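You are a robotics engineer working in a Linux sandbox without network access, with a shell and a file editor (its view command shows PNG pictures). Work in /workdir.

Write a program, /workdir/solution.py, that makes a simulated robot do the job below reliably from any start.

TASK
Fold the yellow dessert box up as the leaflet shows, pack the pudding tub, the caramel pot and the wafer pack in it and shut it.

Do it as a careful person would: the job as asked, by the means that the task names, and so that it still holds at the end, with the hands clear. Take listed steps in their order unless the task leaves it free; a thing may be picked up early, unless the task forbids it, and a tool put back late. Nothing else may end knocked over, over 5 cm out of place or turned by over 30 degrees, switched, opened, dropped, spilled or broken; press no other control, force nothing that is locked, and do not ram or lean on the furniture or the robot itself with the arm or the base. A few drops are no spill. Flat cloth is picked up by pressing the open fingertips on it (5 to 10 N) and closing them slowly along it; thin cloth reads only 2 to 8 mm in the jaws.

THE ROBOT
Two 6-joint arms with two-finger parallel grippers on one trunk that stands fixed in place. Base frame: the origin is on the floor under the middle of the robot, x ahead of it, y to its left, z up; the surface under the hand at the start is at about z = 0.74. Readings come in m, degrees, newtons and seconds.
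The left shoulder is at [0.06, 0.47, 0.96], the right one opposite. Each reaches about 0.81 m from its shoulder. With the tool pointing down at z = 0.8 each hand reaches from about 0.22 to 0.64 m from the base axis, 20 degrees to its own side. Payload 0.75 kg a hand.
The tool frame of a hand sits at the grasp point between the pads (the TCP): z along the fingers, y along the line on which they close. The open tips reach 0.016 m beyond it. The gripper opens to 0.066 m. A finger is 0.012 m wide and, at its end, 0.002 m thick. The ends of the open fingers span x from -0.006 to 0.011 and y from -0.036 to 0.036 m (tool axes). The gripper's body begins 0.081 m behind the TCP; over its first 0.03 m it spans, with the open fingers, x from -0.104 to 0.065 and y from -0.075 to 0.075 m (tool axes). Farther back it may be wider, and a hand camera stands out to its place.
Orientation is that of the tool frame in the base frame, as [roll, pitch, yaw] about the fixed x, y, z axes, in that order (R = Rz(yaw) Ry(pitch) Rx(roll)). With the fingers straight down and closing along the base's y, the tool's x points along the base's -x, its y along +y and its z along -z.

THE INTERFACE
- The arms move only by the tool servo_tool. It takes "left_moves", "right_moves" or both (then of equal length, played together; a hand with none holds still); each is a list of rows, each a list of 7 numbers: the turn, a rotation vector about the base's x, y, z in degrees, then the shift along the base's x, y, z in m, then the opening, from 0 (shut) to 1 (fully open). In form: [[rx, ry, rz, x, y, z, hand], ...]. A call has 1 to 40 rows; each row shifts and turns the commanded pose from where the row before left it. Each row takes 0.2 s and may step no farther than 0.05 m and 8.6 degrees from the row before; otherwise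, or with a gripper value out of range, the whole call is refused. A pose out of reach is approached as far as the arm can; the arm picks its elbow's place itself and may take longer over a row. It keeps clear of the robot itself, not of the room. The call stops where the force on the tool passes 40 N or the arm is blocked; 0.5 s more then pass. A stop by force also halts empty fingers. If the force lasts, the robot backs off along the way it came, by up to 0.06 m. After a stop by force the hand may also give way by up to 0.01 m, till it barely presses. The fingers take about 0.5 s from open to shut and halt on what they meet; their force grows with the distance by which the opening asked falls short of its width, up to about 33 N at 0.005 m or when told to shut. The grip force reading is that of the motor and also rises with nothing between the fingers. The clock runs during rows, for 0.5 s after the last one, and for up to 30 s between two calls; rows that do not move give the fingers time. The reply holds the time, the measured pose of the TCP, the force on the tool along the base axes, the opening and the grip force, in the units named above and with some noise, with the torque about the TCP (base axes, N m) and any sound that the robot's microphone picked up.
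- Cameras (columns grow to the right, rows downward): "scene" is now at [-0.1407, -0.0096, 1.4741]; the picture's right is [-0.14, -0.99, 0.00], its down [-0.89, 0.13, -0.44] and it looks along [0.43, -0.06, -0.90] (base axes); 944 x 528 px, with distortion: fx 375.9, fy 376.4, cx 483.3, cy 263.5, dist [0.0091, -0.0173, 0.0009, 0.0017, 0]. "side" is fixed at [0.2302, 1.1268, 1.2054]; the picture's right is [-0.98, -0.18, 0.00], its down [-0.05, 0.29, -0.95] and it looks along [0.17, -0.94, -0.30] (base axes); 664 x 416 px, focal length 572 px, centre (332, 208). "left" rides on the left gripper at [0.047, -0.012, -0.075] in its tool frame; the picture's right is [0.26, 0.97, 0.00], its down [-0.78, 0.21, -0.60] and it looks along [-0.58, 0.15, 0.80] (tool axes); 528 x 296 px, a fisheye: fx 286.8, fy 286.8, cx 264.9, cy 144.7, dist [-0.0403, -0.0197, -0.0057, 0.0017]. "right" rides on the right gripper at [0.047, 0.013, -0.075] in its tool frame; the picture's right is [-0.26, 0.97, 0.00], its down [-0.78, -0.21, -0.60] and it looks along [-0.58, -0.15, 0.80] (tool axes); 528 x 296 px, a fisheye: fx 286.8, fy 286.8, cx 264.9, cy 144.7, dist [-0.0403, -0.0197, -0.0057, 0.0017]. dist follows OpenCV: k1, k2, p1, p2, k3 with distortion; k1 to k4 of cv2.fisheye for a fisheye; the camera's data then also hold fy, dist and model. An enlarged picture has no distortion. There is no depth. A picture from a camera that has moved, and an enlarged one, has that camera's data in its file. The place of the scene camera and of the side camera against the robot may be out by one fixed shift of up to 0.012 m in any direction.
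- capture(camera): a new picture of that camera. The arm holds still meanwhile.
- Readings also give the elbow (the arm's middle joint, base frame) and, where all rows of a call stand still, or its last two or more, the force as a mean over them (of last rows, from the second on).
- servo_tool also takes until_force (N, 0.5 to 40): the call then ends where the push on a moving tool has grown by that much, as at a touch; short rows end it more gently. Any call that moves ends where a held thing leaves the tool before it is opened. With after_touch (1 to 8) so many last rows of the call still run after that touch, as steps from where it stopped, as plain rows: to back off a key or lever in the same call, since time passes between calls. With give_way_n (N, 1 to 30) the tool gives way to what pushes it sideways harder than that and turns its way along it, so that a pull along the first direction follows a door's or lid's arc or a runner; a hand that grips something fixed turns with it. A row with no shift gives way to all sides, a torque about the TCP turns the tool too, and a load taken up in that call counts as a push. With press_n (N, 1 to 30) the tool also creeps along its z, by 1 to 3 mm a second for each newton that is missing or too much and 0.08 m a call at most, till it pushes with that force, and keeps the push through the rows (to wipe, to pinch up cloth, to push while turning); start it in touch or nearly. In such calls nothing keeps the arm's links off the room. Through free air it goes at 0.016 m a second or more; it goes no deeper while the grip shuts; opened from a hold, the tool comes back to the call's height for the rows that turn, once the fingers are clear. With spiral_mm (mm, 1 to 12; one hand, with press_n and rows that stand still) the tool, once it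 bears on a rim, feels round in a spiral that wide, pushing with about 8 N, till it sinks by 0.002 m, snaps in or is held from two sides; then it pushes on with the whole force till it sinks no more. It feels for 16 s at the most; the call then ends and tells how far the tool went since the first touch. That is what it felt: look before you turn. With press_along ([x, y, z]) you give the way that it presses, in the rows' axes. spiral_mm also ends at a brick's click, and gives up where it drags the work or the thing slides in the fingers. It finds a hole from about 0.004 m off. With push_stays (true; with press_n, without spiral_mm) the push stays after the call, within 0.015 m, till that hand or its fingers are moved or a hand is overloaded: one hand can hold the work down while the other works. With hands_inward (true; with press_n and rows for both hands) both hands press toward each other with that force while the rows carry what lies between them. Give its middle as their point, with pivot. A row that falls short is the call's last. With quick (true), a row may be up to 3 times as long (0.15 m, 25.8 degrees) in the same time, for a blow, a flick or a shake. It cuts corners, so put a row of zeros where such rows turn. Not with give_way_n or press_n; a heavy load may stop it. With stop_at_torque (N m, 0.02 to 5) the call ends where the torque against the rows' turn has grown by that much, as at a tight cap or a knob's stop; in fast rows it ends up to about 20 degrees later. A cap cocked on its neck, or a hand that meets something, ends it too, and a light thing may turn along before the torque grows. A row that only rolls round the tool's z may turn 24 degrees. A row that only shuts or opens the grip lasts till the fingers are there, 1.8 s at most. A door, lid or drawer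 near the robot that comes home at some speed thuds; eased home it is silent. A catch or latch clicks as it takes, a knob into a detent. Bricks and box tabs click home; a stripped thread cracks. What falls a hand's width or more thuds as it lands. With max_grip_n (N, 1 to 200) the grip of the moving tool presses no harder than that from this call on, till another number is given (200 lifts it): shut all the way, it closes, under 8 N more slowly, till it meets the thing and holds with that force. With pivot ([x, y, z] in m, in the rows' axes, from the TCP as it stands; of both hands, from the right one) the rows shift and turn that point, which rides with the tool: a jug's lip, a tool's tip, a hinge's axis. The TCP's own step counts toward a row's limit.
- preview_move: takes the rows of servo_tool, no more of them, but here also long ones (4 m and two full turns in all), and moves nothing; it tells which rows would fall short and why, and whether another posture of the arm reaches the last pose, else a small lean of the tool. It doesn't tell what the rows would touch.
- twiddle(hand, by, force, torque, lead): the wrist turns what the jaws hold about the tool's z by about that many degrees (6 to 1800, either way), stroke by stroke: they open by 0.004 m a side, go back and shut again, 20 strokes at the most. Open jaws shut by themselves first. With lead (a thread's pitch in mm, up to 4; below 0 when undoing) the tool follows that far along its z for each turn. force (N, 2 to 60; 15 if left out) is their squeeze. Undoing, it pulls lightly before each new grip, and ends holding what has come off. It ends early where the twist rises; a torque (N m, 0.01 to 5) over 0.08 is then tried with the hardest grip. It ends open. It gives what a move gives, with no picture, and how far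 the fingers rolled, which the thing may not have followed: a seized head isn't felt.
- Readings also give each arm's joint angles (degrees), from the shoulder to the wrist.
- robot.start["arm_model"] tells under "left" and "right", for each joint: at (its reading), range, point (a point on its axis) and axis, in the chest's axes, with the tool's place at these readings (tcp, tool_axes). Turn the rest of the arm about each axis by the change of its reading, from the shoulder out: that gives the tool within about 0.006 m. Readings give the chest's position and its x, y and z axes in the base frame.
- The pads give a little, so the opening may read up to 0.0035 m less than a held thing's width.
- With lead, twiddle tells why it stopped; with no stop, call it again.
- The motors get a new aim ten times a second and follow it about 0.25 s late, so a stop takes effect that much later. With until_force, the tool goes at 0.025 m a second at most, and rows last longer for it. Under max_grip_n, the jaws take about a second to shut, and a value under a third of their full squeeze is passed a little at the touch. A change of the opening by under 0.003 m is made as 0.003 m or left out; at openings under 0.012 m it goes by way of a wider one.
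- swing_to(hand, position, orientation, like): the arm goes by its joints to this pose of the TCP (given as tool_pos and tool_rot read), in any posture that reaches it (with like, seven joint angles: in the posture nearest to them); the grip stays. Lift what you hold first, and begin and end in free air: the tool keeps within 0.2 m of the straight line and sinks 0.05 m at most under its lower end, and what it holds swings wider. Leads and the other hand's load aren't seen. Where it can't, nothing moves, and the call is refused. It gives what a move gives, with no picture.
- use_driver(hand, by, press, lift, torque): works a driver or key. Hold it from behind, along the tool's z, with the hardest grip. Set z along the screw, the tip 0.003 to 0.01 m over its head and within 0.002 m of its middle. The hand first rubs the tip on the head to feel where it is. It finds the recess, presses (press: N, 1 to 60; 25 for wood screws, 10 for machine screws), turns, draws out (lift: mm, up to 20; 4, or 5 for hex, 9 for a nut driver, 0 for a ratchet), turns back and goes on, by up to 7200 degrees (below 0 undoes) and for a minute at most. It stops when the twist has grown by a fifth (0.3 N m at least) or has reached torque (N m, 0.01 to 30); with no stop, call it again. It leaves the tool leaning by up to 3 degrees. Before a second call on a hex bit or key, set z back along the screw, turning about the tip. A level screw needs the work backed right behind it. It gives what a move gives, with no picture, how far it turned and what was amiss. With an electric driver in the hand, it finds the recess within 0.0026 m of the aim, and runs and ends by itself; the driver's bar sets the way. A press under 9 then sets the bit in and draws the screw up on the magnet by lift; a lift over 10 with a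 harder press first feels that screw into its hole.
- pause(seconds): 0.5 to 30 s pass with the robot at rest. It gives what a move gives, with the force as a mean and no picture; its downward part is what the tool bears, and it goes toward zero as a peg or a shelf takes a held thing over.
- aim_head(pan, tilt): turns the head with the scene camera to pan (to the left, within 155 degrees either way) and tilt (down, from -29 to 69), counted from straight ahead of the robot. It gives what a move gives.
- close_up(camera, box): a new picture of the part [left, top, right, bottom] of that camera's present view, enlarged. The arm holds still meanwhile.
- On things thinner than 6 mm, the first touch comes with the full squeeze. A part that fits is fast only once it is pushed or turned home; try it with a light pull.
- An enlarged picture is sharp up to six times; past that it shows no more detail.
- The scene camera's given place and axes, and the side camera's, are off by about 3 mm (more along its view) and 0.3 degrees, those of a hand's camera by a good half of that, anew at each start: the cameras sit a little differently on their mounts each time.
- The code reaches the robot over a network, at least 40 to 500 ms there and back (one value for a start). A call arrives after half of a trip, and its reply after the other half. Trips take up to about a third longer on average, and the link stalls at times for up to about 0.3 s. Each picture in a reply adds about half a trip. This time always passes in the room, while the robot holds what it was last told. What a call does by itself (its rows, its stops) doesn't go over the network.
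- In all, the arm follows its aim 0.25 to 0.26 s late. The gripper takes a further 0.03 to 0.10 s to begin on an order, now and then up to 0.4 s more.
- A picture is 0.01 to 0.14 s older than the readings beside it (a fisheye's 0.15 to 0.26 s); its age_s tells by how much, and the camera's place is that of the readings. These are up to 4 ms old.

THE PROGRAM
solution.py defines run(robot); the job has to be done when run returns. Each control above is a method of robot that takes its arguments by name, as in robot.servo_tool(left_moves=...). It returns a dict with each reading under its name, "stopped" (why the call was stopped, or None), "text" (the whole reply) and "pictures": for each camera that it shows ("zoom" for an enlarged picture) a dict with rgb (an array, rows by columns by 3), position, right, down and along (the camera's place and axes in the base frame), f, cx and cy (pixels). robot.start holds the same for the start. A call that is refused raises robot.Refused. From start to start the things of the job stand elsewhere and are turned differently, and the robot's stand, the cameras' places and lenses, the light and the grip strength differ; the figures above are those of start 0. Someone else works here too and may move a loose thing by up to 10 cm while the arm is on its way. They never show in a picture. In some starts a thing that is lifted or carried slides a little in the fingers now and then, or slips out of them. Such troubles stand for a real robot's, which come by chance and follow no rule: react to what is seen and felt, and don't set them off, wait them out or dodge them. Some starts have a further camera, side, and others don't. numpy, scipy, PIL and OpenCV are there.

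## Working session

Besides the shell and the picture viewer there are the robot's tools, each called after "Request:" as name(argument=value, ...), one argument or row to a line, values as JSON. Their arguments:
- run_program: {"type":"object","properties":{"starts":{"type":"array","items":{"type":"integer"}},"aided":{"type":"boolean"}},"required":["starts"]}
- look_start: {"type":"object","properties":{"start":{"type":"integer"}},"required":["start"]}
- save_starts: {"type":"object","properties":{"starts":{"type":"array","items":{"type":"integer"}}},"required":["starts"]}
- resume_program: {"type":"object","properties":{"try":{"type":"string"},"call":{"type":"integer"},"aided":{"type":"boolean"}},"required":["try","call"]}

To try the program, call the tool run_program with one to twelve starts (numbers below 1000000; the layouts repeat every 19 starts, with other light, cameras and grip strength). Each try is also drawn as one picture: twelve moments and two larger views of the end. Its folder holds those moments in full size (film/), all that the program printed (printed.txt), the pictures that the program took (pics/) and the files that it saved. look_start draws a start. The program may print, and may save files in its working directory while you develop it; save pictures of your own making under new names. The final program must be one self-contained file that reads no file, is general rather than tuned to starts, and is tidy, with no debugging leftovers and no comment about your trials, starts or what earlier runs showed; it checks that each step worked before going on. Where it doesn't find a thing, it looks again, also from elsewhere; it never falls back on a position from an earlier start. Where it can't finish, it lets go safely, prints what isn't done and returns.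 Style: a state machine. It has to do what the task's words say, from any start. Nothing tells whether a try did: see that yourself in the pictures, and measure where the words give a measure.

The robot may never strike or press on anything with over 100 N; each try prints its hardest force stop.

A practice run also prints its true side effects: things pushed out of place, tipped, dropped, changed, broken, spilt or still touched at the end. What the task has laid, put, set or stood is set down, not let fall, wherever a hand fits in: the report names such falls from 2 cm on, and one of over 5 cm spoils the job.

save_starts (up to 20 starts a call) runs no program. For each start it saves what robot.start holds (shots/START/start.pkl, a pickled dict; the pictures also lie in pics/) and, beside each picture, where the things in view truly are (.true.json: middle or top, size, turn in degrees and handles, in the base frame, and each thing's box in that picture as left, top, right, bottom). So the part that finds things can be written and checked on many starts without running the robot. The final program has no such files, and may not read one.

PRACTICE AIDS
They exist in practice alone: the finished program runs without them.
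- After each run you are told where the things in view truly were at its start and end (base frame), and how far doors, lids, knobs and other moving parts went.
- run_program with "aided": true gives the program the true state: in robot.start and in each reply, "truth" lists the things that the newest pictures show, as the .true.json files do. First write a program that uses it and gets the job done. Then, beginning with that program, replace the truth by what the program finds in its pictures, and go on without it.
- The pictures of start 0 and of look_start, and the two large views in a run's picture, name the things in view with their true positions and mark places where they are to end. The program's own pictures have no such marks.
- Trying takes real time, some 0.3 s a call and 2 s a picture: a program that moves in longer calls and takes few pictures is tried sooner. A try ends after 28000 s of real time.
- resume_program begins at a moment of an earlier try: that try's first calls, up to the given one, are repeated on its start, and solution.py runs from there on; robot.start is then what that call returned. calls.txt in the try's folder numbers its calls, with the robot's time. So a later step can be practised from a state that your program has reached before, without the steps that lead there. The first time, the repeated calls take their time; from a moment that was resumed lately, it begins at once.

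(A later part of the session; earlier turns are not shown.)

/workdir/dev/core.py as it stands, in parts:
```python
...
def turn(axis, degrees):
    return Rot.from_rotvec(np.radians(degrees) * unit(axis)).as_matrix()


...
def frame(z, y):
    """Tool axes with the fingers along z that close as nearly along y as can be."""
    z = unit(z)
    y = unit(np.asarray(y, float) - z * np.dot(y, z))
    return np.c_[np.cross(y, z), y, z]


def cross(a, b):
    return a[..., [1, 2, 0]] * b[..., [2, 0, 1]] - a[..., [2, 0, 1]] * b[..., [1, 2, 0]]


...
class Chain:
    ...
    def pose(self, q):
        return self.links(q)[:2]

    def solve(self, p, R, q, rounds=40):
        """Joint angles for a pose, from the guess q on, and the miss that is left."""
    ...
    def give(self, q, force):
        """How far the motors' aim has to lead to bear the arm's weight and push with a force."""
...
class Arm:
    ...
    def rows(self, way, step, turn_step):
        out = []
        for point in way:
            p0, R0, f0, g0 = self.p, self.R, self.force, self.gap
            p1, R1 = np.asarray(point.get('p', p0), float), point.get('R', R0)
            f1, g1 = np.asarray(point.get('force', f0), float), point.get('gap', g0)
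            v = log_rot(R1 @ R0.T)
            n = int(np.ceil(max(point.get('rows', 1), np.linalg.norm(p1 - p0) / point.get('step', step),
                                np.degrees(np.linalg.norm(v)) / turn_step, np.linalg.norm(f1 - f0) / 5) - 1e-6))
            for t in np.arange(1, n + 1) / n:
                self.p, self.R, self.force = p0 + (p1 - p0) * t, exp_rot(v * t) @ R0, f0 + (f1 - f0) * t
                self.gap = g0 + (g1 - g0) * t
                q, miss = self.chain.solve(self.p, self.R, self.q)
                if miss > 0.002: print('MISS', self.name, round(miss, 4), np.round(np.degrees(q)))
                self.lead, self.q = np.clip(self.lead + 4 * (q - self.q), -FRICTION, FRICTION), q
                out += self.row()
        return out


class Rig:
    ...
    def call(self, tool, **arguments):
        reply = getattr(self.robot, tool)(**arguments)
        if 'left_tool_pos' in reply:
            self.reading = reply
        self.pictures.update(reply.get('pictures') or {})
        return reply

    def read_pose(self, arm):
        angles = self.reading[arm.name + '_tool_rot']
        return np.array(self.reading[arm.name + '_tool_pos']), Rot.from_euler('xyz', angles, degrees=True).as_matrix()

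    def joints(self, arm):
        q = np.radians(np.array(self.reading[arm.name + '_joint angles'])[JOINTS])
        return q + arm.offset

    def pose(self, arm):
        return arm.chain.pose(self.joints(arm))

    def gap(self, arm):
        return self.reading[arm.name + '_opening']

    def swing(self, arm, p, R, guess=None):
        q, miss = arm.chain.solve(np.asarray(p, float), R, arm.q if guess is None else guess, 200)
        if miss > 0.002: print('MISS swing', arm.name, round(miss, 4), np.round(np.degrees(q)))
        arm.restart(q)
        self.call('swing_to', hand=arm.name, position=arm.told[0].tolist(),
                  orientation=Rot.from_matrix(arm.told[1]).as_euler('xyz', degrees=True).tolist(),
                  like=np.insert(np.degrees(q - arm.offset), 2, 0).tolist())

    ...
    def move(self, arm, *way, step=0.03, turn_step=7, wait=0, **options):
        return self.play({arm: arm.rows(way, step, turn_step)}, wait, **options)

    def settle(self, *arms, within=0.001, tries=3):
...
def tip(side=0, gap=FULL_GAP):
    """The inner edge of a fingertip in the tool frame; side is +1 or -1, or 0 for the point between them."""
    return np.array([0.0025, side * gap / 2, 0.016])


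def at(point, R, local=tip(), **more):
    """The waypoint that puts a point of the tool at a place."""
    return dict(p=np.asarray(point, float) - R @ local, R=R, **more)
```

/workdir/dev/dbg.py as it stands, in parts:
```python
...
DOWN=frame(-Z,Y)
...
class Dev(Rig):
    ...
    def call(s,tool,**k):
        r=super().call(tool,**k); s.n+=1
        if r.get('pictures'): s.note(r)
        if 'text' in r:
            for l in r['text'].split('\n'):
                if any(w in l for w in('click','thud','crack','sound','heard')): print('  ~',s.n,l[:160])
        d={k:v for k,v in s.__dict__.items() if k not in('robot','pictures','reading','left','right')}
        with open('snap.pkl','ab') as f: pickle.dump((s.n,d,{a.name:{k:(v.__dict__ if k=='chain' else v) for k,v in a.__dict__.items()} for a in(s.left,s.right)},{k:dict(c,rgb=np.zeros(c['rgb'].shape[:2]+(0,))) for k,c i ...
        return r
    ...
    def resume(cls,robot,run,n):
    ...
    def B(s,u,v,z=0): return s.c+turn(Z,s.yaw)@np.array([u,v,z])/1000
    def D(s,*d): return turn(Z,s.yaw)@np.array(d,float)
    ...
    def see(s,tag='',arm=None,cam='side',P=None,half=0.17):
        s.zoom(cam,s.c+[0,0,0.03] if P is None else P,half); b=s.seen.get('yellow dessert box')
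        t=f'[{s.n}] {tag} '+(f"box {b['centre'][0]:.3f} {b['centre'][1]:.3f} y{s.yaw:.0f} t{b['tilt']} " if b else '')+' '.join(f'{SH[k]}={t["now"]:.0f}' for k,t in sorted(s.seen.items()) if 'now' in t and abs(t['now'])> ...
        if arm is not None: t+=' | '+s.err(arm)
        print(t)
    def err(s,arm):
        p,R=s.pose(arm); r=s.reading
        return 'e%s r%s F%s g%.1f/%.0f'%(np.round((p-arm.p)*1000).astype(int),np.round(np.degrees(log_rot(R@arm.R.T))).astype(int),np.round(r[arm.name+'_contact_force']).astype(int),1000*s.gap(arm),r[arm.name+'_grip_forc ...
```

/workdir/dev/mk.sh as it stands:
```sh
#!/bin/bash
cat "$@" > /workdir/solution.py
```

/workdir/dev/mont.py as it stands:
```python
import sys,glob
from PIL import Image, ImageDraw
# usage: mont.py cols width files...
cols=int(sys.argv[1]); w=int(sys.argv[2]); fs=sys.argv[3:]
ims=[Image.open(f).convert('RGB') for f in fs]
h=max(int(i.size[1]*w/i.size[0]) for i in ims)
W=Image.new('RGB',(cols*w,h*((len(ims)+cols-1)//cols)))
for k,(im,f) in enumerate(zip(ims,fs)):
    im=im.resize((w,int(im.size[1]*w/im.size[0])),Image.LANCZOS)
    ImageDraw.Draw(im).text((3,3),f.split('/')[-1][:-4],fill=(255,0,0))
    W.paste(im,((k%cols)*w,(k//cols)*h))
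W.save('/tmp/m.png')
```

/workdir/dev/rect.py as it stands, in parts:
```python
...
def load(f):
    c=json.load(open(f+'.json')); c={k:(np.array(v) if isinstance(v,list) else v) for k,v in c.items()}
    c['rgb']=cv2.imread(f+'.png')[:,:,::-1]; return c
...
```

Request:
run_program(
  starts=[0],
  aided=true,
)

```text
start 0: the program ran to its end; ended at 22 s after 18 calls; force stops 0; side effects: gift box is still touched; picture: runs/017_start0/film.png
truly, at the start (base frame, m): yellow dessert box middle [0.397, -0.026, 0.757], turned 180.0 degrees; pudding tub middle [0.434, 0.217, 0.772], turned -55.0 degrees; yellow dessert box inside top [0.397, -0.028, 0.759], turned 180.0 degrees; caramel pot middle [0.306, 0.31, 0.772], turned 4.0 degrees; wafer pack middle [0.524, 0.146, 0.772], turned -74.0 degrees; yellow dessert box back wall middle [0.396, -0.117, 0.757], turned to -0.0 degrees (shut 90.0, open 0.0); yellow dessert box right back ear middle [0.28, -0.115, 0.757], turned to 0.0 degrees (shut 90.0, open 0.0); yellow dessert box inner wall middle [0.398, 0.119, 0.757], turned to 0.0 degrees (shut 90.0, open 0.0); yellow dessert box right side middle [0.281, -0.025, 0.757], turned to 0.0 degrees (shut 90.0, open 0.0); yellow dessert box wall top middle [0.398, 0.092, 0.757], turned to -0.0 degrees (shut 90.0, open 0.0); white prep board middle [0.397, -0.028, 0.748], turned -90.0 degrees; yellow dessert box right lid wing middle [0.29, -0.204, 0.757], turned to 0.0 degrees (shut 90.0, open 0.0); yellow dessert box lid middle [0.395, -0.202, 0.757], turned to 0.0 degrees (shut 90.0, open 0.0); yellow dessert box right front ear middle [0.282, 0.067, 0.757], turned to -0.0 degrees (shut 90.0, open 0.0); yellow dessert box front wall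 middle [0.397, 0.065, 0.757], turned to -0.0 degrees (shut 90.0, open 0.0); yellow dessert box left back ear middle [0.511, -0.117, 0.757], turned to 0.0 degrees (shut 90.0, open 0.0)
truly, at the end (base frame, m): yellow dessert box middle [0.382, -0.033, 0.757], turned -179.0 degrees; pudding tub middle [0.434, 0.217, 0.772], turned -55.0 degrees; yellow dessert box inside top [0.382, -0.035, 0.759], turned -179.0 degrees; caramel pot middle [0.306, 0.31, 0.772], turned 4.0 degrees; wafer pack middle [0.524, 0.146, 0.772], turned -74.0 degrees; yellow dessert box right side middle [0.267, -0.035, 0.758], turned to 0.0 degrees (shut 90.0, open 0.0); white prep board middle [0.397, -0.028, 0.748], turned -90.0 degrees; yellow dessert box right back ear middle [0.269, -0.125, 0.758], turned to 0.0 degrees (shut 90.0, open 0.0); yellow dessert box right front ear middle [0.265, 0.057, 0.758], turned to 0.0 degrees (shut 90.0, open 0.0); yellow dessert box back wall middle [0.384, -0.124, 0.757], turned to 0.0 degrees (shut 90.0, open 0.0); yellow dessert box front wall middle [0.381, 0.058, 0.758], turned to 0.0 degrees (shut 90.0, open 0.0); yellow dessert box wall top middle [0.38, 0.085, 0.758], turned to -0.0 degrees (shut 90.0, open 0.0); yellow dessert box inner wall middle [0.379, 0.112, 0.758], turned to -0.0 degrees (shut 90.0, open 0.0); yellow dessert box right lid wing middle [0.281, -0.214, 0.757], turned to 0.0 degrees (shut 90.0, open 0.0); yellow dessert box lid middle [0.386, -0.209, 0.758], turned to -0.0 degrees (shut 90.0, open 0.0); yellow dessert box left side middle [0.498, -0.031, 0.757], turned to 0.0 degrees (shut 90.0, open 0.0)
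truly, parts that move: yellow dessert box back wall turns from 90 (shut) to 0 (open) degrees: -0 at the start, -0 to -0 on the way, 0 at the end; yellow dessert box right back ear turns from 90 (shut) to 0 (open) degrees: 0 at the start, 0 to 0 on the way, 0 at the end; yellow dessert box inner wall turns from 90 (shut) to 0 (open) degrees: 0 at the start, 0 to 0 on the way, -0 at the end; yellow dessert box right side turns from 90 (shut) to 0 (open) degrees: 0 at the start, 0 to 10.5 on the way, 0 at the end; yellow dessert box wall top turns from 90 (shut) to 0 (open) degrees: -0 at the start, -0 to -0 on the way, -0 at the end; yellow dessert box right lid wing turns from 90 (shut) to 0 (open) degrees: 0 at the start, 0 to 0 on the way, 0 at the end; yellow dessert box lid turns from 90 (shut) to 0 (open) degrees: 0 at the start, 0 to 0 on the way, -0 at the end; yellow dessert box right front ear turns from 90 (shut) to 0 (open) degrees: -0 at the start, -0 to -0 on the way, 0 at the end
[8] down box 0.397 -0.026 y0 t0  | e[-2 -1  2] r[0 0 0] F[ 1  0 13] g65.7/0
[10] squeeze box 0.392 -0.025 y0 t0  | e[-5 -1  2] r[-1  0  1] F[-2 -1 14] g53.5/6
[12] phi 10 box 0.392 -0.025 y0 t0 Sn=10 | e[ 0 -1  0] r[-1 -2  2] F[-4 -3 14] g53.1/6
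[14] phi 20 box 0.388 -0.029 y0 t0  | e[ 7 -5 -3] r[-1 -3  3] F[2 5 8] g25.4/0
[16] phi 32 box 0.382 -0.033 y1 t0  | e[ 4 -5 -4] r[-2 -5  3] F[-4  0 13] g0.0/2
[18] phi 45 box 0.382 -0.033 y1 t0  | e[-1  1  3] r[-2 -6  4] F[-8  0 23] g0.0/2
```

```bash
cd /workdir; python dev/mont.py 3 520 runs/017_start0/pics/*_zoom.png
```

```text
(no output)
```

View /tmp/m.png

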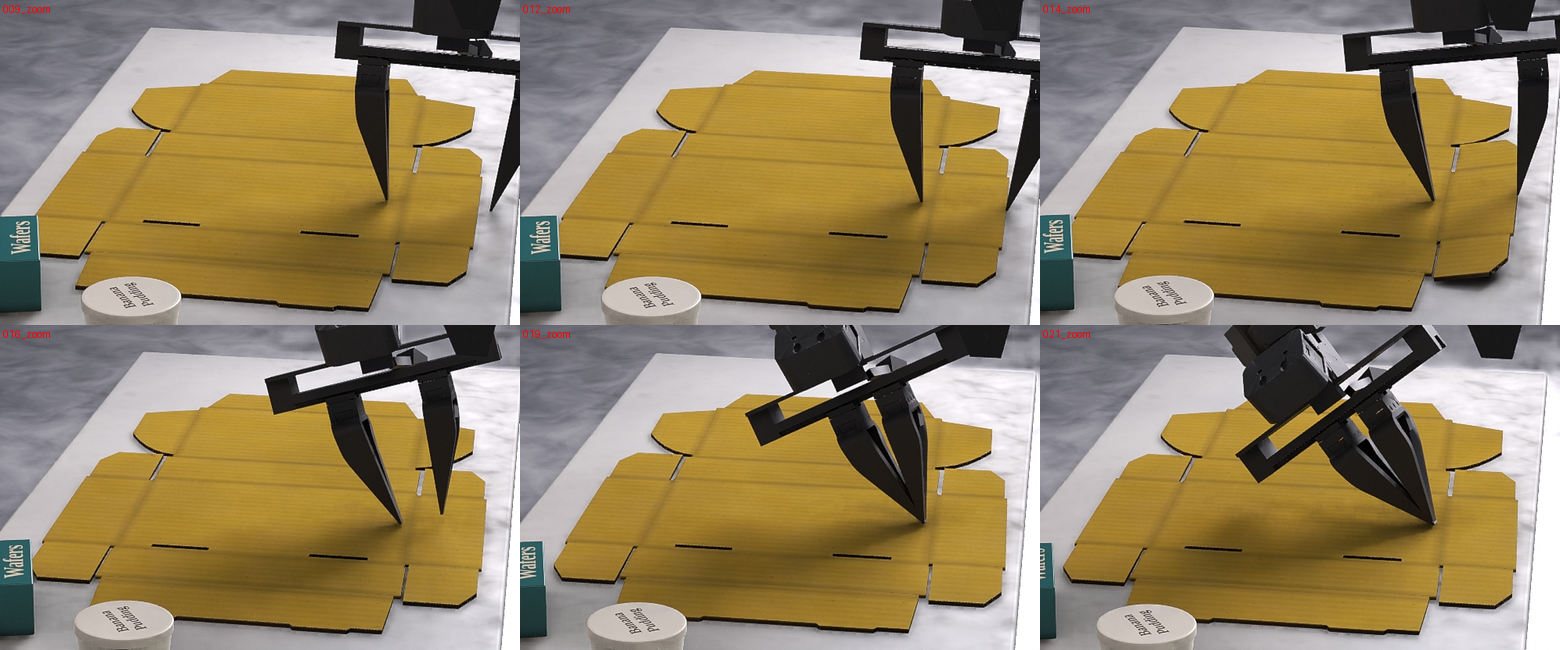

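```bash
cd /workdir/dev; cat > e11.py <<'E'
def pinch_up(b,A,C,out,L,lean,squeeze,press,top=45,ts=7,a=None,ysign=1):
    ax=np.cross(out,Z); a=(66-L-5)/1000 if a is None else a
    def ori(phi): return turn(ax,phi)@turn(out,lean)@frame(-Z,ysign*out)
    inner=lambda g: tip(-ysign,g)
    I=C-a*out+0.003*Z; R=ori(-2.8)
    if np.linalg.norm(A.p-I)>0.1: b.swing(A,**at(I+0.07*Z,R,inner(.066)))
    b.move(A,at(I+0.012*Z,R,inner(.066),gap=.066,force=0*Z)); b.settle(A)
    b.move(A,at(I,R,inner(.066),step=0.004),dict(force=-press*Z))
    b.move(A,dict(gap=0),wait=1,max_grip_n=squeeze); g=b.gap(A); print(' sq',b.err(A))
    I=b.pose(A)[0]+b.pose(A)[1]@inner(g); I[2]=0.759
    b.move(A,*[at(I,ori(phi),inner(g)) for phi in np.linspace(0,top,int(top/ts)+2)[1:]],turn_step=8)
    b.see(f'lean {lean} sq {squeeze} pr {press}',A); g=b.gap(A); I=A.p+A.R@inner(g)
    b.move(A,at(I+0.004*Z,ori(top),inner(0.066),gap=0.066,force=0*Z,rows=3),at(I+0.04*Z,ori(top),inner(0.066)),at(I+0.04*Z,ori(0),inner(0.066))); b.see(' rest')
    return g
def run(robot):
    b=Dev(robot,0); A=b.right
    b.swing(b.left,[0.25,0.5,1.05],DOWN)
    for lean,sq,pr in((-10,10,16),(0,15,20),(-10,20,22)):
        if pinch_up(b,A,b.B(-91.5,0),b.D(-1,0,0),48,lean,sq,pr,top=40)>0.03: break
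    for lean,sq,pr in((0,10,16),(0,15,20),(0,20,22)):
        if pinch_up(b,A,b.B(-87.1,-188),b.D(-1,0,0),40,lean,sq,pr)>0.03: break
    for lean,sq,pr in((10,10,16),(10,15,20),(10,20,22)):
        if pinch_up(b,A,b.B(87.1,-188),b.D(1,0,0),40,lean,sq,pr,ysign=-1)>0.03: break
    for lean,sq,pr in((30,10,16),(30,15,20),(30,20,22)):
        if pinch_up(b,A,b.B(91.5,0),b.D(1,0,0),48,lean,sq,pr,ysign=-1)>0.03: break
E
./mk.sh core.py dbg.py e11.py
```

```text
(no output)
```

Request:
run_program(
  starts=[0],
  aided=true,
)

```text
start 0: the program ran to its end; ended at 160 s after 93 calls; force stops 0; side effects: none; picture: runs/018_start0/film.png
truly, at the start (base frame, m): yellow dessert box middle [0.397, -0.026, 0.757], turned 180.0 degrees; pudding tub middle [0.434, 0.217, 0.772], turned -55.0 degrees; yellow dessert box inside top [0.397, -0.028, 0.759], turned 180.0 degrees; caramel pot middle [0.306, 0.31, 0.772], turned 4.0 degrees; wafer pack middle [0.524, 0.146, 0.772], turned -74.0 degrees; yellow dessert box back wall middle [0.396, -0.117, 0.757], turned to -0.0 degrees (shut 90.0, open 0.0); yellow dessert box right back ear middle [0.28, -0.115, 0.757], turned to 0.0 degrees (shut 90.0, open 0.0); yellow dessert box inner wall middle [0.398, 0.119, 0.757], turned to 0.0 degrees (shut 90.0, open 0.0); yellow dessert box right side middle [0.281, -0.025, 0.757], turned to 0.0 degrees (shut 90.0, open 0.0); yellow dessert box wall top middle [0.398, 0.092, 0.757], turned to -0.0 degrees (shut 90.0, open 0.0); white prep board middle [0.397, -0.028, 0.748], turned -90.0 degrees; yellow dessert box right lid wing middle [0.29, -0.204, 0.757], turned to 0.0 degrees (shut 90.0, open 0.0); yellow dessert box lid middle [0.395, -0.202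, 0.757], turned to 0.0 degrees (shut 90.0, open 0.0); yellow dessert box right front ear middle [0.282, 0.067, 0.757], turned to -0.0 degrees (shut 90.0, open 0.0); yellow dessert box front wall middle [0.397, 0.065, 0.757], turned to -0.0 degrees (shut 90.0, open 0.0); yellow dessert box left back ear middle [0.511, -0.117, 0.757], turned to 0.0 degrees (shut 90.0, open 0.0)
truly, at the end (base frame, m): yellow dessert box middle [0.357, -0.06, 0.757], turned 177.0 degrees; pudding tub middle [0.434, 0.217, 0.772], turned -55.0 degrees; yellow dessert box inside top [0.357, -0.062, 0.759], turned 177.0 degrees; caramel pot middle [0.307, 0.31, 0.772], turned 4.0 degrees; wafer pack middle [0.524, 0.146, 0.772], turned -74.0 degrees; yellow dessert box left side middle [0.472, -0.066, 0.757], turned to 0.0 degrees (shut 90.0, open 0.0); yellow dessert box left back ear middle [0.467, -0.156, 0.758], turned to 0.4 degrees (shut 90.0, open 0.0); yellow dessert box left front ear middle [0.477, 0.026, 0.758], turned to 0.1 degrees (shut 90.0, open 0.0); yellow dessert box left lid wing middle [0.452, -0.244, 0.758], turned to 0.8 degrees (shut 90.0, open 0.0); white prep board middle [0.397, -0.028, 0.748], turned -90.0 degrees; yellow dessert box back wall middle [0.352, -0.151, 0.757], turned to -0.0 degrees (shut 90.0, open 0.0); yellow dessert box lid middle [0.348, -0.236, 0.757], turned to 0.0 degrees (shut 90.0, open 0.0); yellow dessert box front wall middle [0.361, 0.031, 0.758], turned to 0.1 degrees (shut 90.0, open 0.0); yellow dessert box wall top middle [0.363, 0.058, 0.758], turned to 0.0 degrees (shut 90.0, open 0.0); yellow dessert box inner wall middle [0.364, 0.085, 0.758], turned to -0.0 degrees (shut 90.0, open 0.0); box leaflet middle [0.74, 0.063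, 0.873], turned -95.0 degrees
truly, parts that move: yellow dessert box back wall turns from 90 (shut) to 0 (open) degrees: -0 at the start, -0.1 to -0 on the way, -0 at the end; yellow dessert box right back ear turns from 90 (shut) to 0 (open) degrees: 0 at the start, 0 to 0.1 on the way, 0.1 at the end; yellow dessert box inner wall turns from 90 (shut) to 0 (open) degrees: 0 at the start, 0 to 0 on the way, -0 at the end; yellow dessert box right side turns from 90 (shut) to 0 (open) degrees: 0 at the start, 0 to 0.1 on the way, 0.1 at the end; yellow dessert box wall top turns from 90 (shut) to 0 (open) degrees: -0 at the start, -0 to -0 on the way, 0 at the end; yellow dessert box right lid wing turns from 90 (shut) to 0 (open) degrees: 0 at the start, 0 to 64.1 on the way, 28.8 at the end; yellow dessert box lid turns from 90 (shut) to 0 (open) degrees: 0 at the start, 0 to 0.1 on the way, 0 at the end; yellow dessert box right front ear turns from 90 (shut) to 0 (open) degrees: -0 at the start, -0 to -0 on the way, 0 at the end
10] r[-1  4  0] F[-4 -3 21] g19.1/0
MISS right 0.0871 [  47.   32.  100.  150.   -5. -175.]
MISS right 0.1564 [  46.   33.   97.  173.  -10. -175.]
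MISS right 0.1607 [  45.   33.   95.  175.  -13. -175.]
MISS right 0.1629 [  43.   34.   93.  175.  -16. -175.]
MISS right 0.1706 [  41.   35.   91.  175.  -19. -175.]
MISS right 0.1827 [  39.   36.   88.  175.  -23. -175.]
[72]  rest box 0.353 -0.052 y-4 t0 
MISS right 0.1783 [  40.   38.   90.  175.  -20. -175.]
MISS right 0.1735 [  40.   40.   91.  175.  -17. -175.]
MISS right 0.1726 [  40.   40.   91.  175.  -17. -175.]
MISS right 0.1717 [  40.   41.   91.  175.  -17. -175.]
MISS right 0.1708 [  40.   42.   90.  175.  -16. -175.]
MISS right 0.1708 [  40.   42.   90.  175.  -16. -175.]
MISS right 0.1708 [  40.   42.   90.  175.  -16. -175.]
MISS right 0.1708 [  40.   42.   90.  175.  -16. -175.]
MISS right 0.1708 [  40.   42.   90.  175.  -16. -175.]
MISS right 0.1708 [  40.   42.   90.  175.  -16. -175.]
 sq e[ 23 -25   6] r[  0  -3 -45] F[-3  4 20] g0.0/5
MISS right 0.1671 [  40.   41.   92.  175.  -13. -175.]
MISS right 0.1657 [  40.   41.   93.  175.  -10. -175.]
MISS right 0.161 [  42.   41.   95.  175.   -7. -175.]
MISS right 0.0524 [  41.   41.   99.  137.    3. -175.]
MISS right 0.1226 [  41.   41.   99.  153.    4. -175.]
MISS right 0.2034 [  41.   41.  102.  173.   11. -175.]
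STOP None ['right hand out of reach, approached as far as the arm can: row 4 (row 4: joint 6 at its end (1 is at the shoulder); short by 0.001 m and 6.0 degrees)']
[80] lean 30 sq 15 pr 20 box 0.356 -0.060 y-4 t0  | e[ 4 -2  8] r[ 25  38 -40] F[ 6 11 16] g0.0/4
MISS right 0.1886 [  40.   40.  101.  168.    9. -175.]
MISS right 0.1662 [  40.   40.   99.  161.    6. -175.]
MISS right 0.1258 [  40.   39.   97.  149.    3. -175.]
STOP None ['right hand out of reach, approached as far as the arm can: row 4 (row 4: joint 6 at its end (1 is at the shoulder); short by 0.014 m and 6.0 degrees)']
[82]  rest box 0.349 -0.057 y-3 t0 
 sq e[-6  2  5] r[-4 -4  6] F[-7  0 30] g0.3/5
[91] lean 30 sq 20 pr 22 box 0.356 -0.062 y-3 t0  | e[-3 -4  4] r[ 0  3 -1] F[-2 -4 33] g0.0/0
MISS right 0.0768 [  45.   34.   99.  146.   -3. -175.]
MISS right 0.1518 [  45.   35.   97.  170.   -7. -175.]
MISS right 0.1641 [  44.   36.   94.  175.  -11. -175.]
MISS right 0.1659 [  42.   36.   92.  175.  -14. -175.]
MISS right 0.1734 [  40.   37.   90.  175.  -17. -175.]
MISS right 0.1855 [  38.   38.   87.  175.  -21. -175.]
[93]  rest box 0.357 -0.060 y-3 t0
```

```bash
cd /workdir; grep -v MISS runs/018_start0/printed.txt | cut -c1-150 | head -40; python dev/mont.py 4 400 $(ls runs/018_start0/pics/*_zoom.png | head -12)
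```

```text
 sq e[-4 -1  2] r[0 0 1] F[-3 -2 17] g58.1/9
[10] lean -10 sq 10 pr 16 box 0.394 -0.032 y0 t0  | e[ 8 -6 -7] r[-2 -8  5] F[-5  0 18] g33.3/0
[12]  rest box 0.395 -0.033 y0 t0 
 sq e[-1  0  0] r[ 0  0 -1] F[-2  0 17] g60.1/8
[21] lean 0 sq 10 pr 16 box 0.392 -0.039 y1 t0  | e[ 10  -6 -10] r[-1 -5  3] F[-4  0 11] g26.4/0
[23]  rest box 0.392 -0.041 y1 t0 
 sq e[-2  0  0] r[0 0 0] F[ 0  1 26] g61.7/15
[31] lean 0 sq 15 pr 20 box 0.388 -0.038 y2 t0 Wn=64 | e[ 2  1 -3] r[-2 -4  5] F[-14   1  29] g48.8/10
[33]  rest box 0.395 -0.039 y5 t0 Wn=29
 sq e[-3  0  2] r[-1  0  2] F[-6  0 24] g58.7/10
STOP None ["right hand out of reach, approached as far as the arm can: row 7 (row 7: the arm can't take that pose from this posture; short by 0.005 m 
[40] lean 10 sq 10 pr 16 box 0.397 -0.041 y5 t0 Wn=29 | e[-7 -2 -9] r[-1 11  0] F[-6 -1  8] g24.8/0
[42]  rest box 0.397 -0.041 y5 t0 Wn=29
 sq e[-4 -1  1] r[-2 -1  2] F[ 0  2 23] g60.7/13
[50] lean 10 sq 15 pr 20 box 0.360 -0.038 y-2 t0 Wf=1 Wn=29 | e[-85  -7 -16] r[-2 24  6] F[14  8 31] g0.0/0
[52]  rest box 0.350 -0.044 y-3 t0 Wf=1 Wn=29
 sq e[-3  1  2] r[-1 -1  2] F[ 1  4 24] g59.7/19
[61] lean 10 sq 20 pr 22 box 0.352 -0.050 y-3 t0 Wn=29 | e[-17  -5 -18] r[ 1  6 -2] F[ 6  5 11] g0.0/1
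[63]  rest box 0.349 -0.049 y-3 t0 Wn=29
 sq e[-3  2  4] r[-2 -2  3] F[ 0  3 24] g59.1/9
[70] lean 30 sq 10 pr 16 box 0.351 -0.051 y-3 t0  | e[-13   0 -10] r[-1  4  0] F[-4 -3 21] g19.1/0
[72]  rest box 0.353 -0.052 y-4 t0 
 sq e[ 23 -25   6] r[  0  -3 -45] F[-3  4 20] g0.0/5
STOP None ['right hand out of reach, approached as far as the arm can: row 4 (row 4: joint 6 at its end (1 is at the shoulder); short by 0.001 m and 6
[80] lean 30 sq 15 pr 20 box 0.356 -0.060 y-4 t0  | e[ 4 -2  8] r[ 25  38 -40] F[ 6 11 16] g0.0/4
STOP None ['right hand out of reach, approached as far as the arm can: row 4 (row 4: joint 6 at its end (1 is at the shoulder); short by 0.014 m and 6
[82]  rest box 0.349 -0.057 y-3 t0 
 sq e[-6  2  5] r[-4 -4  6] F[-7  0 30] g0.3/5
[91] lean 30 sq 20 pr 22 box 0.356 -0.062 y-3 t0  | e[-3 -4  4] r[ 0  3 -1] F[-2 -4 33] g0.0/0
[93]  rest box 0.357 -0.060 y-3 t0 
```

View /tmp/m.png

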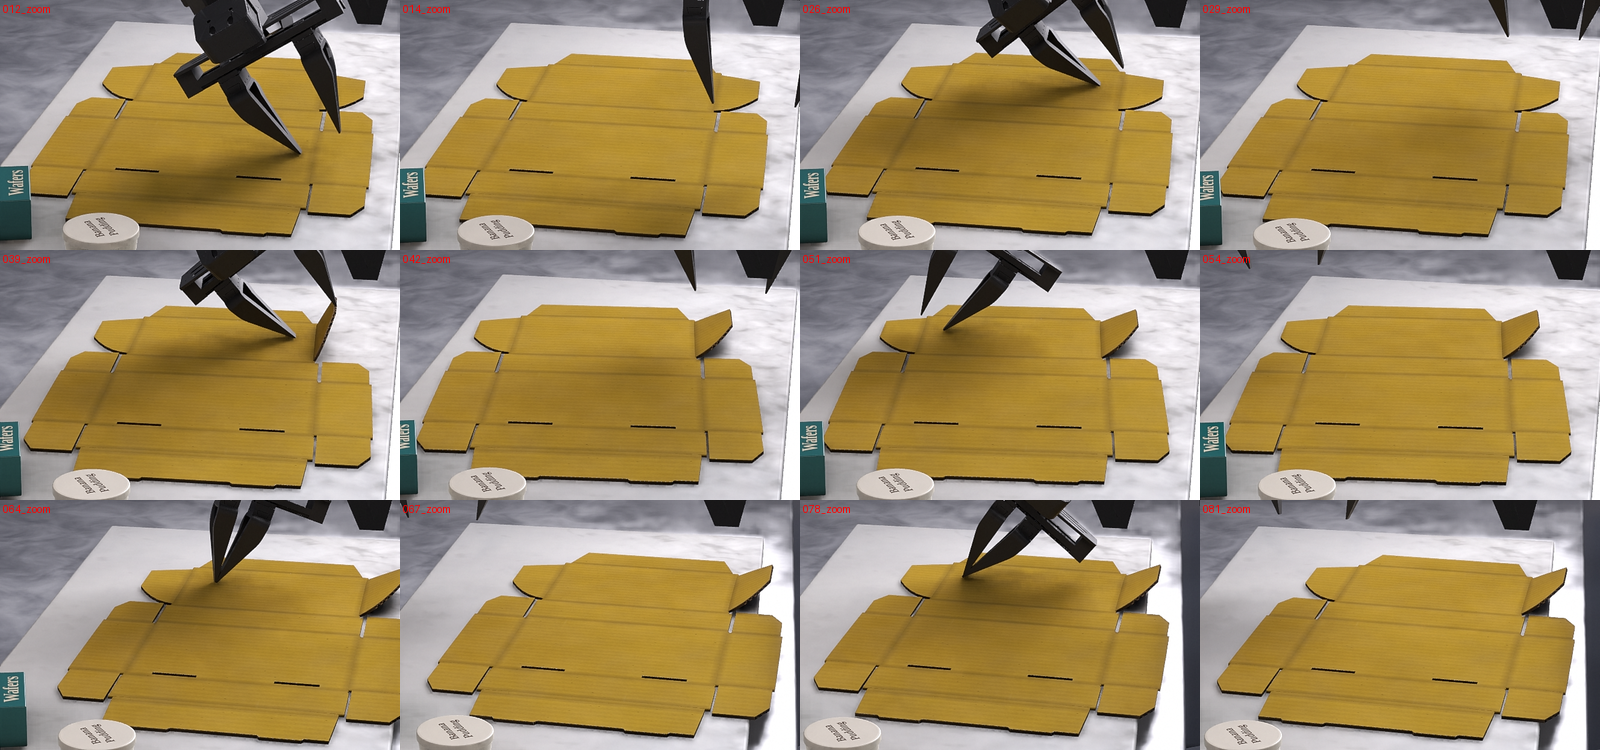

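```bash
cd /workdir/dev; sed -i "s/if miss > 0.002: print('MISS', self.name/if miss > 0.002 and t == 1 and point is way[-1]: print('MISS', self.name/" core.py; cat > e12.py <<'E'
def look(b,A): b.call('close_up',camera='right',box=[295,25,405,87])
def pinch_up(b,A,C,out,L,squeeze,press,top=40,ts=7,ysign=1,lean=0,pics=False):
    ax=np.cross(out,Z)
    def ori(phi): return turn(ax,phi)@turn(out,lean)@frame(-Z,ysign*out)
    inner=lambda g: tip(-ysign,g); outer=lambda g: tip(ysign,g)
    E=C+L*out; R=ori(-8); O=E+0.004*out
    if np.linalg.norm(A.p-O)>0.1: b.swing(A,**at(O+0.07*Z,R,outer(.066)))
    b.move(A,at(O+0.008*Z,R,outer(.066),gap=.066,force=0*Z)); b.settle(A)
    b.move(A,at(O,R,outer(.066),step=0.004),dict(force=-5*Z),dict(gap=0.055,rows=3),max_grip_n=squeeze); print(' touch',b.err(A))
    if pics: look(b,A)
    g=b.gap(A); O=b.pose(A)[0]+b.pose(A)[1]@outer(g); O[2]=0.756
    b.move(A,at(O,ori(-2.5),outer(g),rows=2),dict(force=-press*Z),dict(gap=0,rows=1),wait=2); print(' sq',b.err(A))
    if pics: look(b,A)
    g=b.gap(A); I=b.pose(A)[0]+b.pose(A)[1]@inner(g); I[2]=0.759
    if pics: b.move(A,at(I,ori(3),inner(g))); look(b,A)
    b.move(A,*[at(I,ori(phi),inner(g)) for phi in np.linspace(0,top,int(top/ts)+2)[1:]],turn_step=8)
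    if pics: look(b,A)
    b.see(f'sq {squeeze} pr {press}',A); g=b.gap(A); I=A.p+A.R@inner(g); ok=b.reading['right_grip_force']>4 and g>0.02
    b.move(A,at(I+0.004*Z,ori(top),inner(0.066),gap=0.066,force=0*Z,rows=3),at(I+0.04*Z,ori(top),inner(0.066)),at(I+0.04*Z,ori(0),inner(0.066))); b.see(' rest')
    return ok
def run(robot):
    b=Dev(robot,0); A=b.right
    b.swing(b.left,[0.25,0.5,1.05],DOWN)
    for sq,pr in((10,16),(15,20)):
        if pinch_up(b,A,b.B(-91.5,-35),b.D(-1,0,0),48,sq,pr,pics=True): break
    for sq,pr in((10,16),(15,20)):
        if pinch_up(b,A,b.B(-87.1,-188),b.D(-1,0,0),40,sq,pr,pics=True): break
E
./mk.sh core.py dbg.py e12.py
```

```text
(no output)
```

Request:
run_program(
  starts=[0],
  aided=true,
)

```text
start 0: the program crashed; ended at 2 s after 2 calls; force stops 0; side effects: none; picture: runs/019_start0/film.png
truly, at the start (base frame, m): yellow dessert box middle [0.397, -0.026, 0.757], turned 180.0 degrees; pudding tub middle [0.434, 0.217, 0.772], turned -55.0 degrees; yellow dessert box inside top [0.397, -0.028, 0.759], turned 180.0 degrees; caramel pot middle [0.306, 0.31, 0.772], turned 4.0 degrees; wafer pack middle [0.524, 0.146, 0.772], turned -74.0 degrees; yellow dessert box back wall middle [0.396, -0.117, 0.757], turned to -0.0 degrees (shut 90.0, open 0.0); yellow dessert box right back ear middle [0.28, -0.115, 0.757], turned to 0.0 degrees (shut 90.0, open 0.0); yellow dessert box inner wall middle [0.398, 0.119, 0.757], turned to 0.0 degrees (shut 90.0, open 0.0); yellow dessert box right side middle [0.281, -0.025, 0.757], turned to 0.0 degrees (shut 90.0, open 0.0); yellow dessert box wall top middle [0.398, 0.092, 0.757], turned to -0.0 degrees (shut 90.0, open 0.0); white prep board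 middle [0.397, -0.028, 0.748], turned -90.0 degrees; yellow dessert box right lid wing middle [0.29, -0.204, 0.757], turned to 0.0 degrees (shut 90.0, open 0.0); yellow dessert box lid middle [0.395, -0.202, 0.757], turned to 0.0 degrees (shut 90.0, open 0.0); yellow dessert box right front ear middle [0.282, 0.067, 0.757], turned to -0.0 degrees (shut 90.0, open 0.0); yellow dessert box front wall middle [0.397, 0.065, 0.757], turned to -0.0 degrees (shut 90.0, open 0.0); yellow dessert box left back ear middle [0.511, -0.117, 0.757], turned to 0.0 degrees (shut 90.0, open 0.0)
truly, at the end (base frame, m): yellow dessert box middle [0.397, -0.026, 0.757], turned 180.0 degrees; pudding tub middle [0.434, 0.217, 0.772], turned -55.0 degrees; yellow dessert box inside top [0.397, -0.028, 0.759], turned 180.0 degrees; caramel pot middle [0.306, 0.31, 0.772], turned 4.0 degrees; wafer pack middle [0.524, 0.146, 0.772], turned -74.0 degrees; yellow dessert box back wall middle [0.396, -0.117, 0.757], turned to -0.0 degrees (shut 90.0, open 0.0); yellow dessert box right back ear middle [0.28, -0.115, 0.757], turned to 0.0 degrees (shut 90.0, open 0.0); yellow dessert box right side middle [0.281, -0.025, 0.757], turned to 0.0 degrees (shut 90.0, open 0.0); white prep board middle [0.397, -0.028, 0.748], turned -90.0 degrees; yellow dessert box right lid wing middle [0.29, -0.204, 0.757], turned to 0.0 degrees (shut 90.0, open 0.0); yellow dessert box lid middle [0.395, -0.202, 0.757], turned to 0.0 degrees (shut 90.0, open 0.0); yellow dessert box front wall middle [0.397, 0.065, 0.757], turned to -0.0 degrees (shut 90.0, open 0.0); yellow dessert box right front ear middle [0.282, 0.067, 0.757], turned to -0.0 degrees (shut 90.0, open 0.0); yellow dessert box left back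 ear middle [0.511, -0.117, 0.757], turned to 0.0 degrees (shut 90.0, open 0.0); yellow dessert box left side middle [0.512, -0.027, 0.757], turned to 0.0 degrees (shut 90.0, open 0.0); yellow dessert box wall top middle [0.398, 0.092, 0.757], turned to -0.0 degrees (shut 90.0, open 0.0)
truly, parts that move: yellow dessert box back wall turns from 90 (shut) to 0 (open) degrees: -0 at the start, -0 to -0 on the way, -0 at the end; yellow dessert box right back ear turns from 90 (shut) to 0 (open) degrees: 0 at the start, 0 to 0 on the way, 0 at the end; yellow dessert box inner wall turns from 90 (shut) to 0 (open) degrees: 0 at the start, 0 to 0 on the way, 0 at the end; yellow dessert box right side turns from 90 (shut) to 0 (open) degrees: 0 at the start, 0 to 0 on the way, 0 at the end; yellow dessert box wall top turns from 90 (shut) to 0 (open) degrees: -0 at the start, -0 to -0 on the way, -0 at the end; yellow dessert box right lid wing turns from 90 (shut) to 0 (open) degrees: 0 at the start, 0 to 0 on the way, 0 at the end; yellow dessert box lid turns from 90 (shut) to 0 (open) degrees: 0 at the start, 0 to 0 on the way, 0 at the end; yellow dessert box right front ear turns from 90 (shut) to 0 (open) degrees: -0 at the start, -0 to -0 on the way, -0 at the end
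MISS swing right 46.9313 [175.  70.  19.  60.   5.  50.]
Traceback (most recent call last):
  File "solution.py", line 281, in run
    if pinch_up(b,A,b.B(-91.5,-35),b.D(-1,0,0),48,sq,pr,pics=True): break
       ~~~~~~~~^^^^^^^^^^^^^^^^^^^^^^^^^^^^^^^^^^^^^^^^^^^^^^^^^^^
  File "solution.py", line 263, in pinch_up
    if np.linalg.norm(A.p-O)>0.1: b.swing(A,**at(O+0.07*Z,R,outer(.066)))
                                  ~~~~~~~^^^^^^^^^^^^^^^^^^^^^^^^^^^^^^^^
  File "solution.py", line 168, in swing
    self.call('swing_to', hand=arm.name, position=arm.told[0].tolist(),
    ~~~~~~~~~^^^^^^^^^^^^^^^^^^^^^^^^^^^^^^^^^^^^^^^^^^^^^^^^^^^^^^^^^^
  File "solution.py", line 225, in call
    r=super().call(tool,**k); s.n+=1
  File "solution.py", line 144, in call
    reply = getattr(self.robot, tool)(**arguments)
Refused: it found no way there; nothing moved
```

```bash
cd /workdir; python dev/mont.py 4 400 $(grep -L '1.20[0-9]*\]' runs/019_start0/pics/*_zoom.json | sed s/json/png/ | head -16)
```

```text
grep: runs/019_start0/pics/*_zoom.json: No such file or directory
Traceback (most recent call last):
  File "/workdir/dev/mont.py", line 6, in <module>
    h=max(int(i.size[1]*w/i.size[0]) for i in ims)
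ValueError: max() iterable argument is empty
```

View /tmp/m.png

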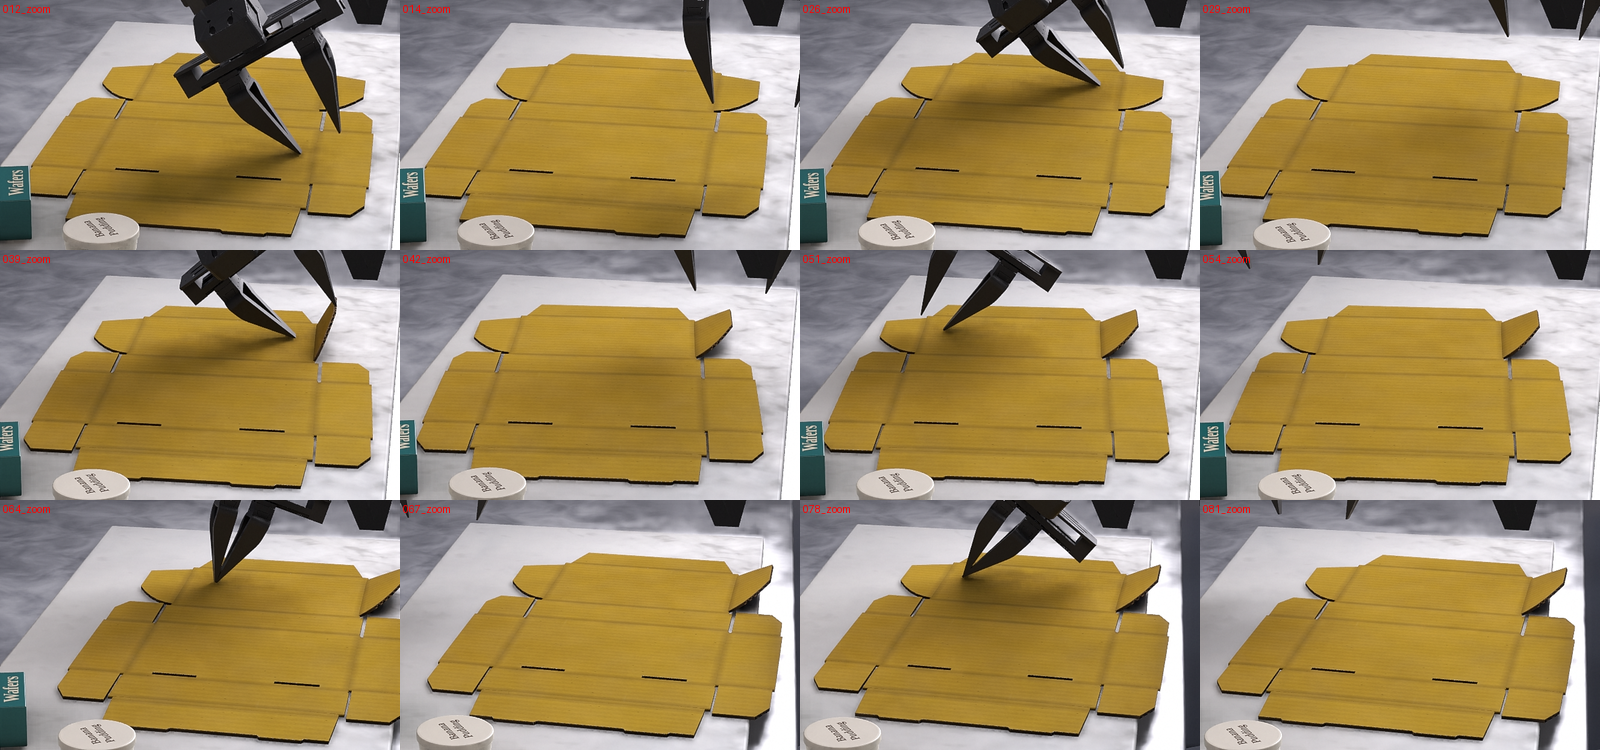

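```bash
cd /workdir/dev; cat > fake.py <<'E'
"""dry run: python fake.py START [run n]"""
import sys,os,pickle,json,runpy,numpy as np
from scipy.spatial.transform import Rotation as Rot
st=int(sys.argv[1]); os.makedirs('/tmp/fake',exist_ok=True); os.chdir('/tmp/fake')
if os.path.exists('snap.pkl'): os.remove('snap.pkl')
M=runpy.run_path('/workdir/solution.py')
class Refused(Exception): pass
class Fake:
    Refused=Refused
    def __init__(s):
        s.start=pickle.load(open(f'/workdir/shots/{st}/start.pkl','rb')); T={}
        for c in('scene','side','left','right'):
            T.update({t['name']:t for t in json.load(open(f'/workdir/shots/{st}/pics/000_{c}.true.json'))['things']})
        s.start['truth']=list(T.values()); s.r=dict(s.start); s.ch={h:M['Chain'](s.start,h) for h in('left','right')}
        s.q={h:c.home.copy() for h,c in s.ch.items()}; s.cmd={h:c.pose(c.home+c.give(c.home,np.zeros(3))) for h,c in s.ch.items()}; s.t=0
        if len(sys.argv)>2:
            b=M['Dev'].resume(None,sys.argv[2],int(sys.argv[3]))
            for a in(b.left,b.right): s.q[a.name]=a.q-a.offset; s.cmd[a.name]=a.told
            s.start['truth']=list(b.T.values()); s.r['truth']=s.start['truth']
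    def put(s,h):
        c=s.ch[h]; s.q[h],e=c.solve(*s.cmd[h],s.q[h]); q=s.q[h]-c.give(s.q[h],np.zeros(3)); p,R=c.pose(q)
        s.r.update({h+'_tool_pos':p.tolist(),h+'_tool_rot':Rot.from_matrix(R).as_euler('xyz',degrees=True).tolist(),h+'_joint angles':np.insert(np.degrees(q),2,0).tolist()}); return e
    def rep(s,**k): return dict(s.r,**dict(dict(pictures={},text='',stopped=None),**k))
    def swing_to(s,hand,position,orientation,like):
        s.q[hand]=np.radians(np.delete(like,2)); s.cmd[hand]=(np.array(position),Rot.from_euler('xyz',orientation,degrees=True).as_matrix()); s.put(hand); return s.rep()
    def servo_tool(s,**k):
        for h in('left','right'):
            for r in k.get(h+'_moves',[]):
                assert np.linalg.norm(r[:3])<8.6 and np.linalg.norm(r[3:6])<0.05 and 0<=r[6]<=1,r
                p,R=s.cmd[h]; s.cmd[h]=(p+r[3:6],Rot.from_rotvec(r[:3],degrees=True).as_matrix()@R); e=s.put(h); s.r[h+'_opening']=r[6]*.066
                if e>0.002: print('FAKE: reach',h,round(e,4),np.round(np.degrees(s.q[h])))
        return s.rep()
    def close_up(s,camera,box): return dict(pictures={'zoom':s.start['pictures']['side']},truth=s.start['truth'],text='',stopped=None)
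    def capture(s,camera): return dict(pictures={camera:s.start['pictures'][camera]},truth=s.start['truth'],text='',stopped=None)
    def pause(s,seconds): return s.rep()
    def aim_head(s,pan,tilt): return s.rep()
M['run'](Fake())
E
cat > go.sh <<'E'
#!/bin/bash
# go.sh start files... : build + dry run, show only trouble
s=$1; shift; cd /workdir/dev; ./mk.sh core.py dbg.py "$@"; python fake.py $s 2>&1 | grep -E 'MISS|FAKE|Error|line |HIT' | head -${N:-12}
E
chmod +x go.sh; sed -i 's/E=C+L\*out/E=C+L*out\/1000/' e12.py; ./go.sh 0 e12.py
```

```text
(no output)
```

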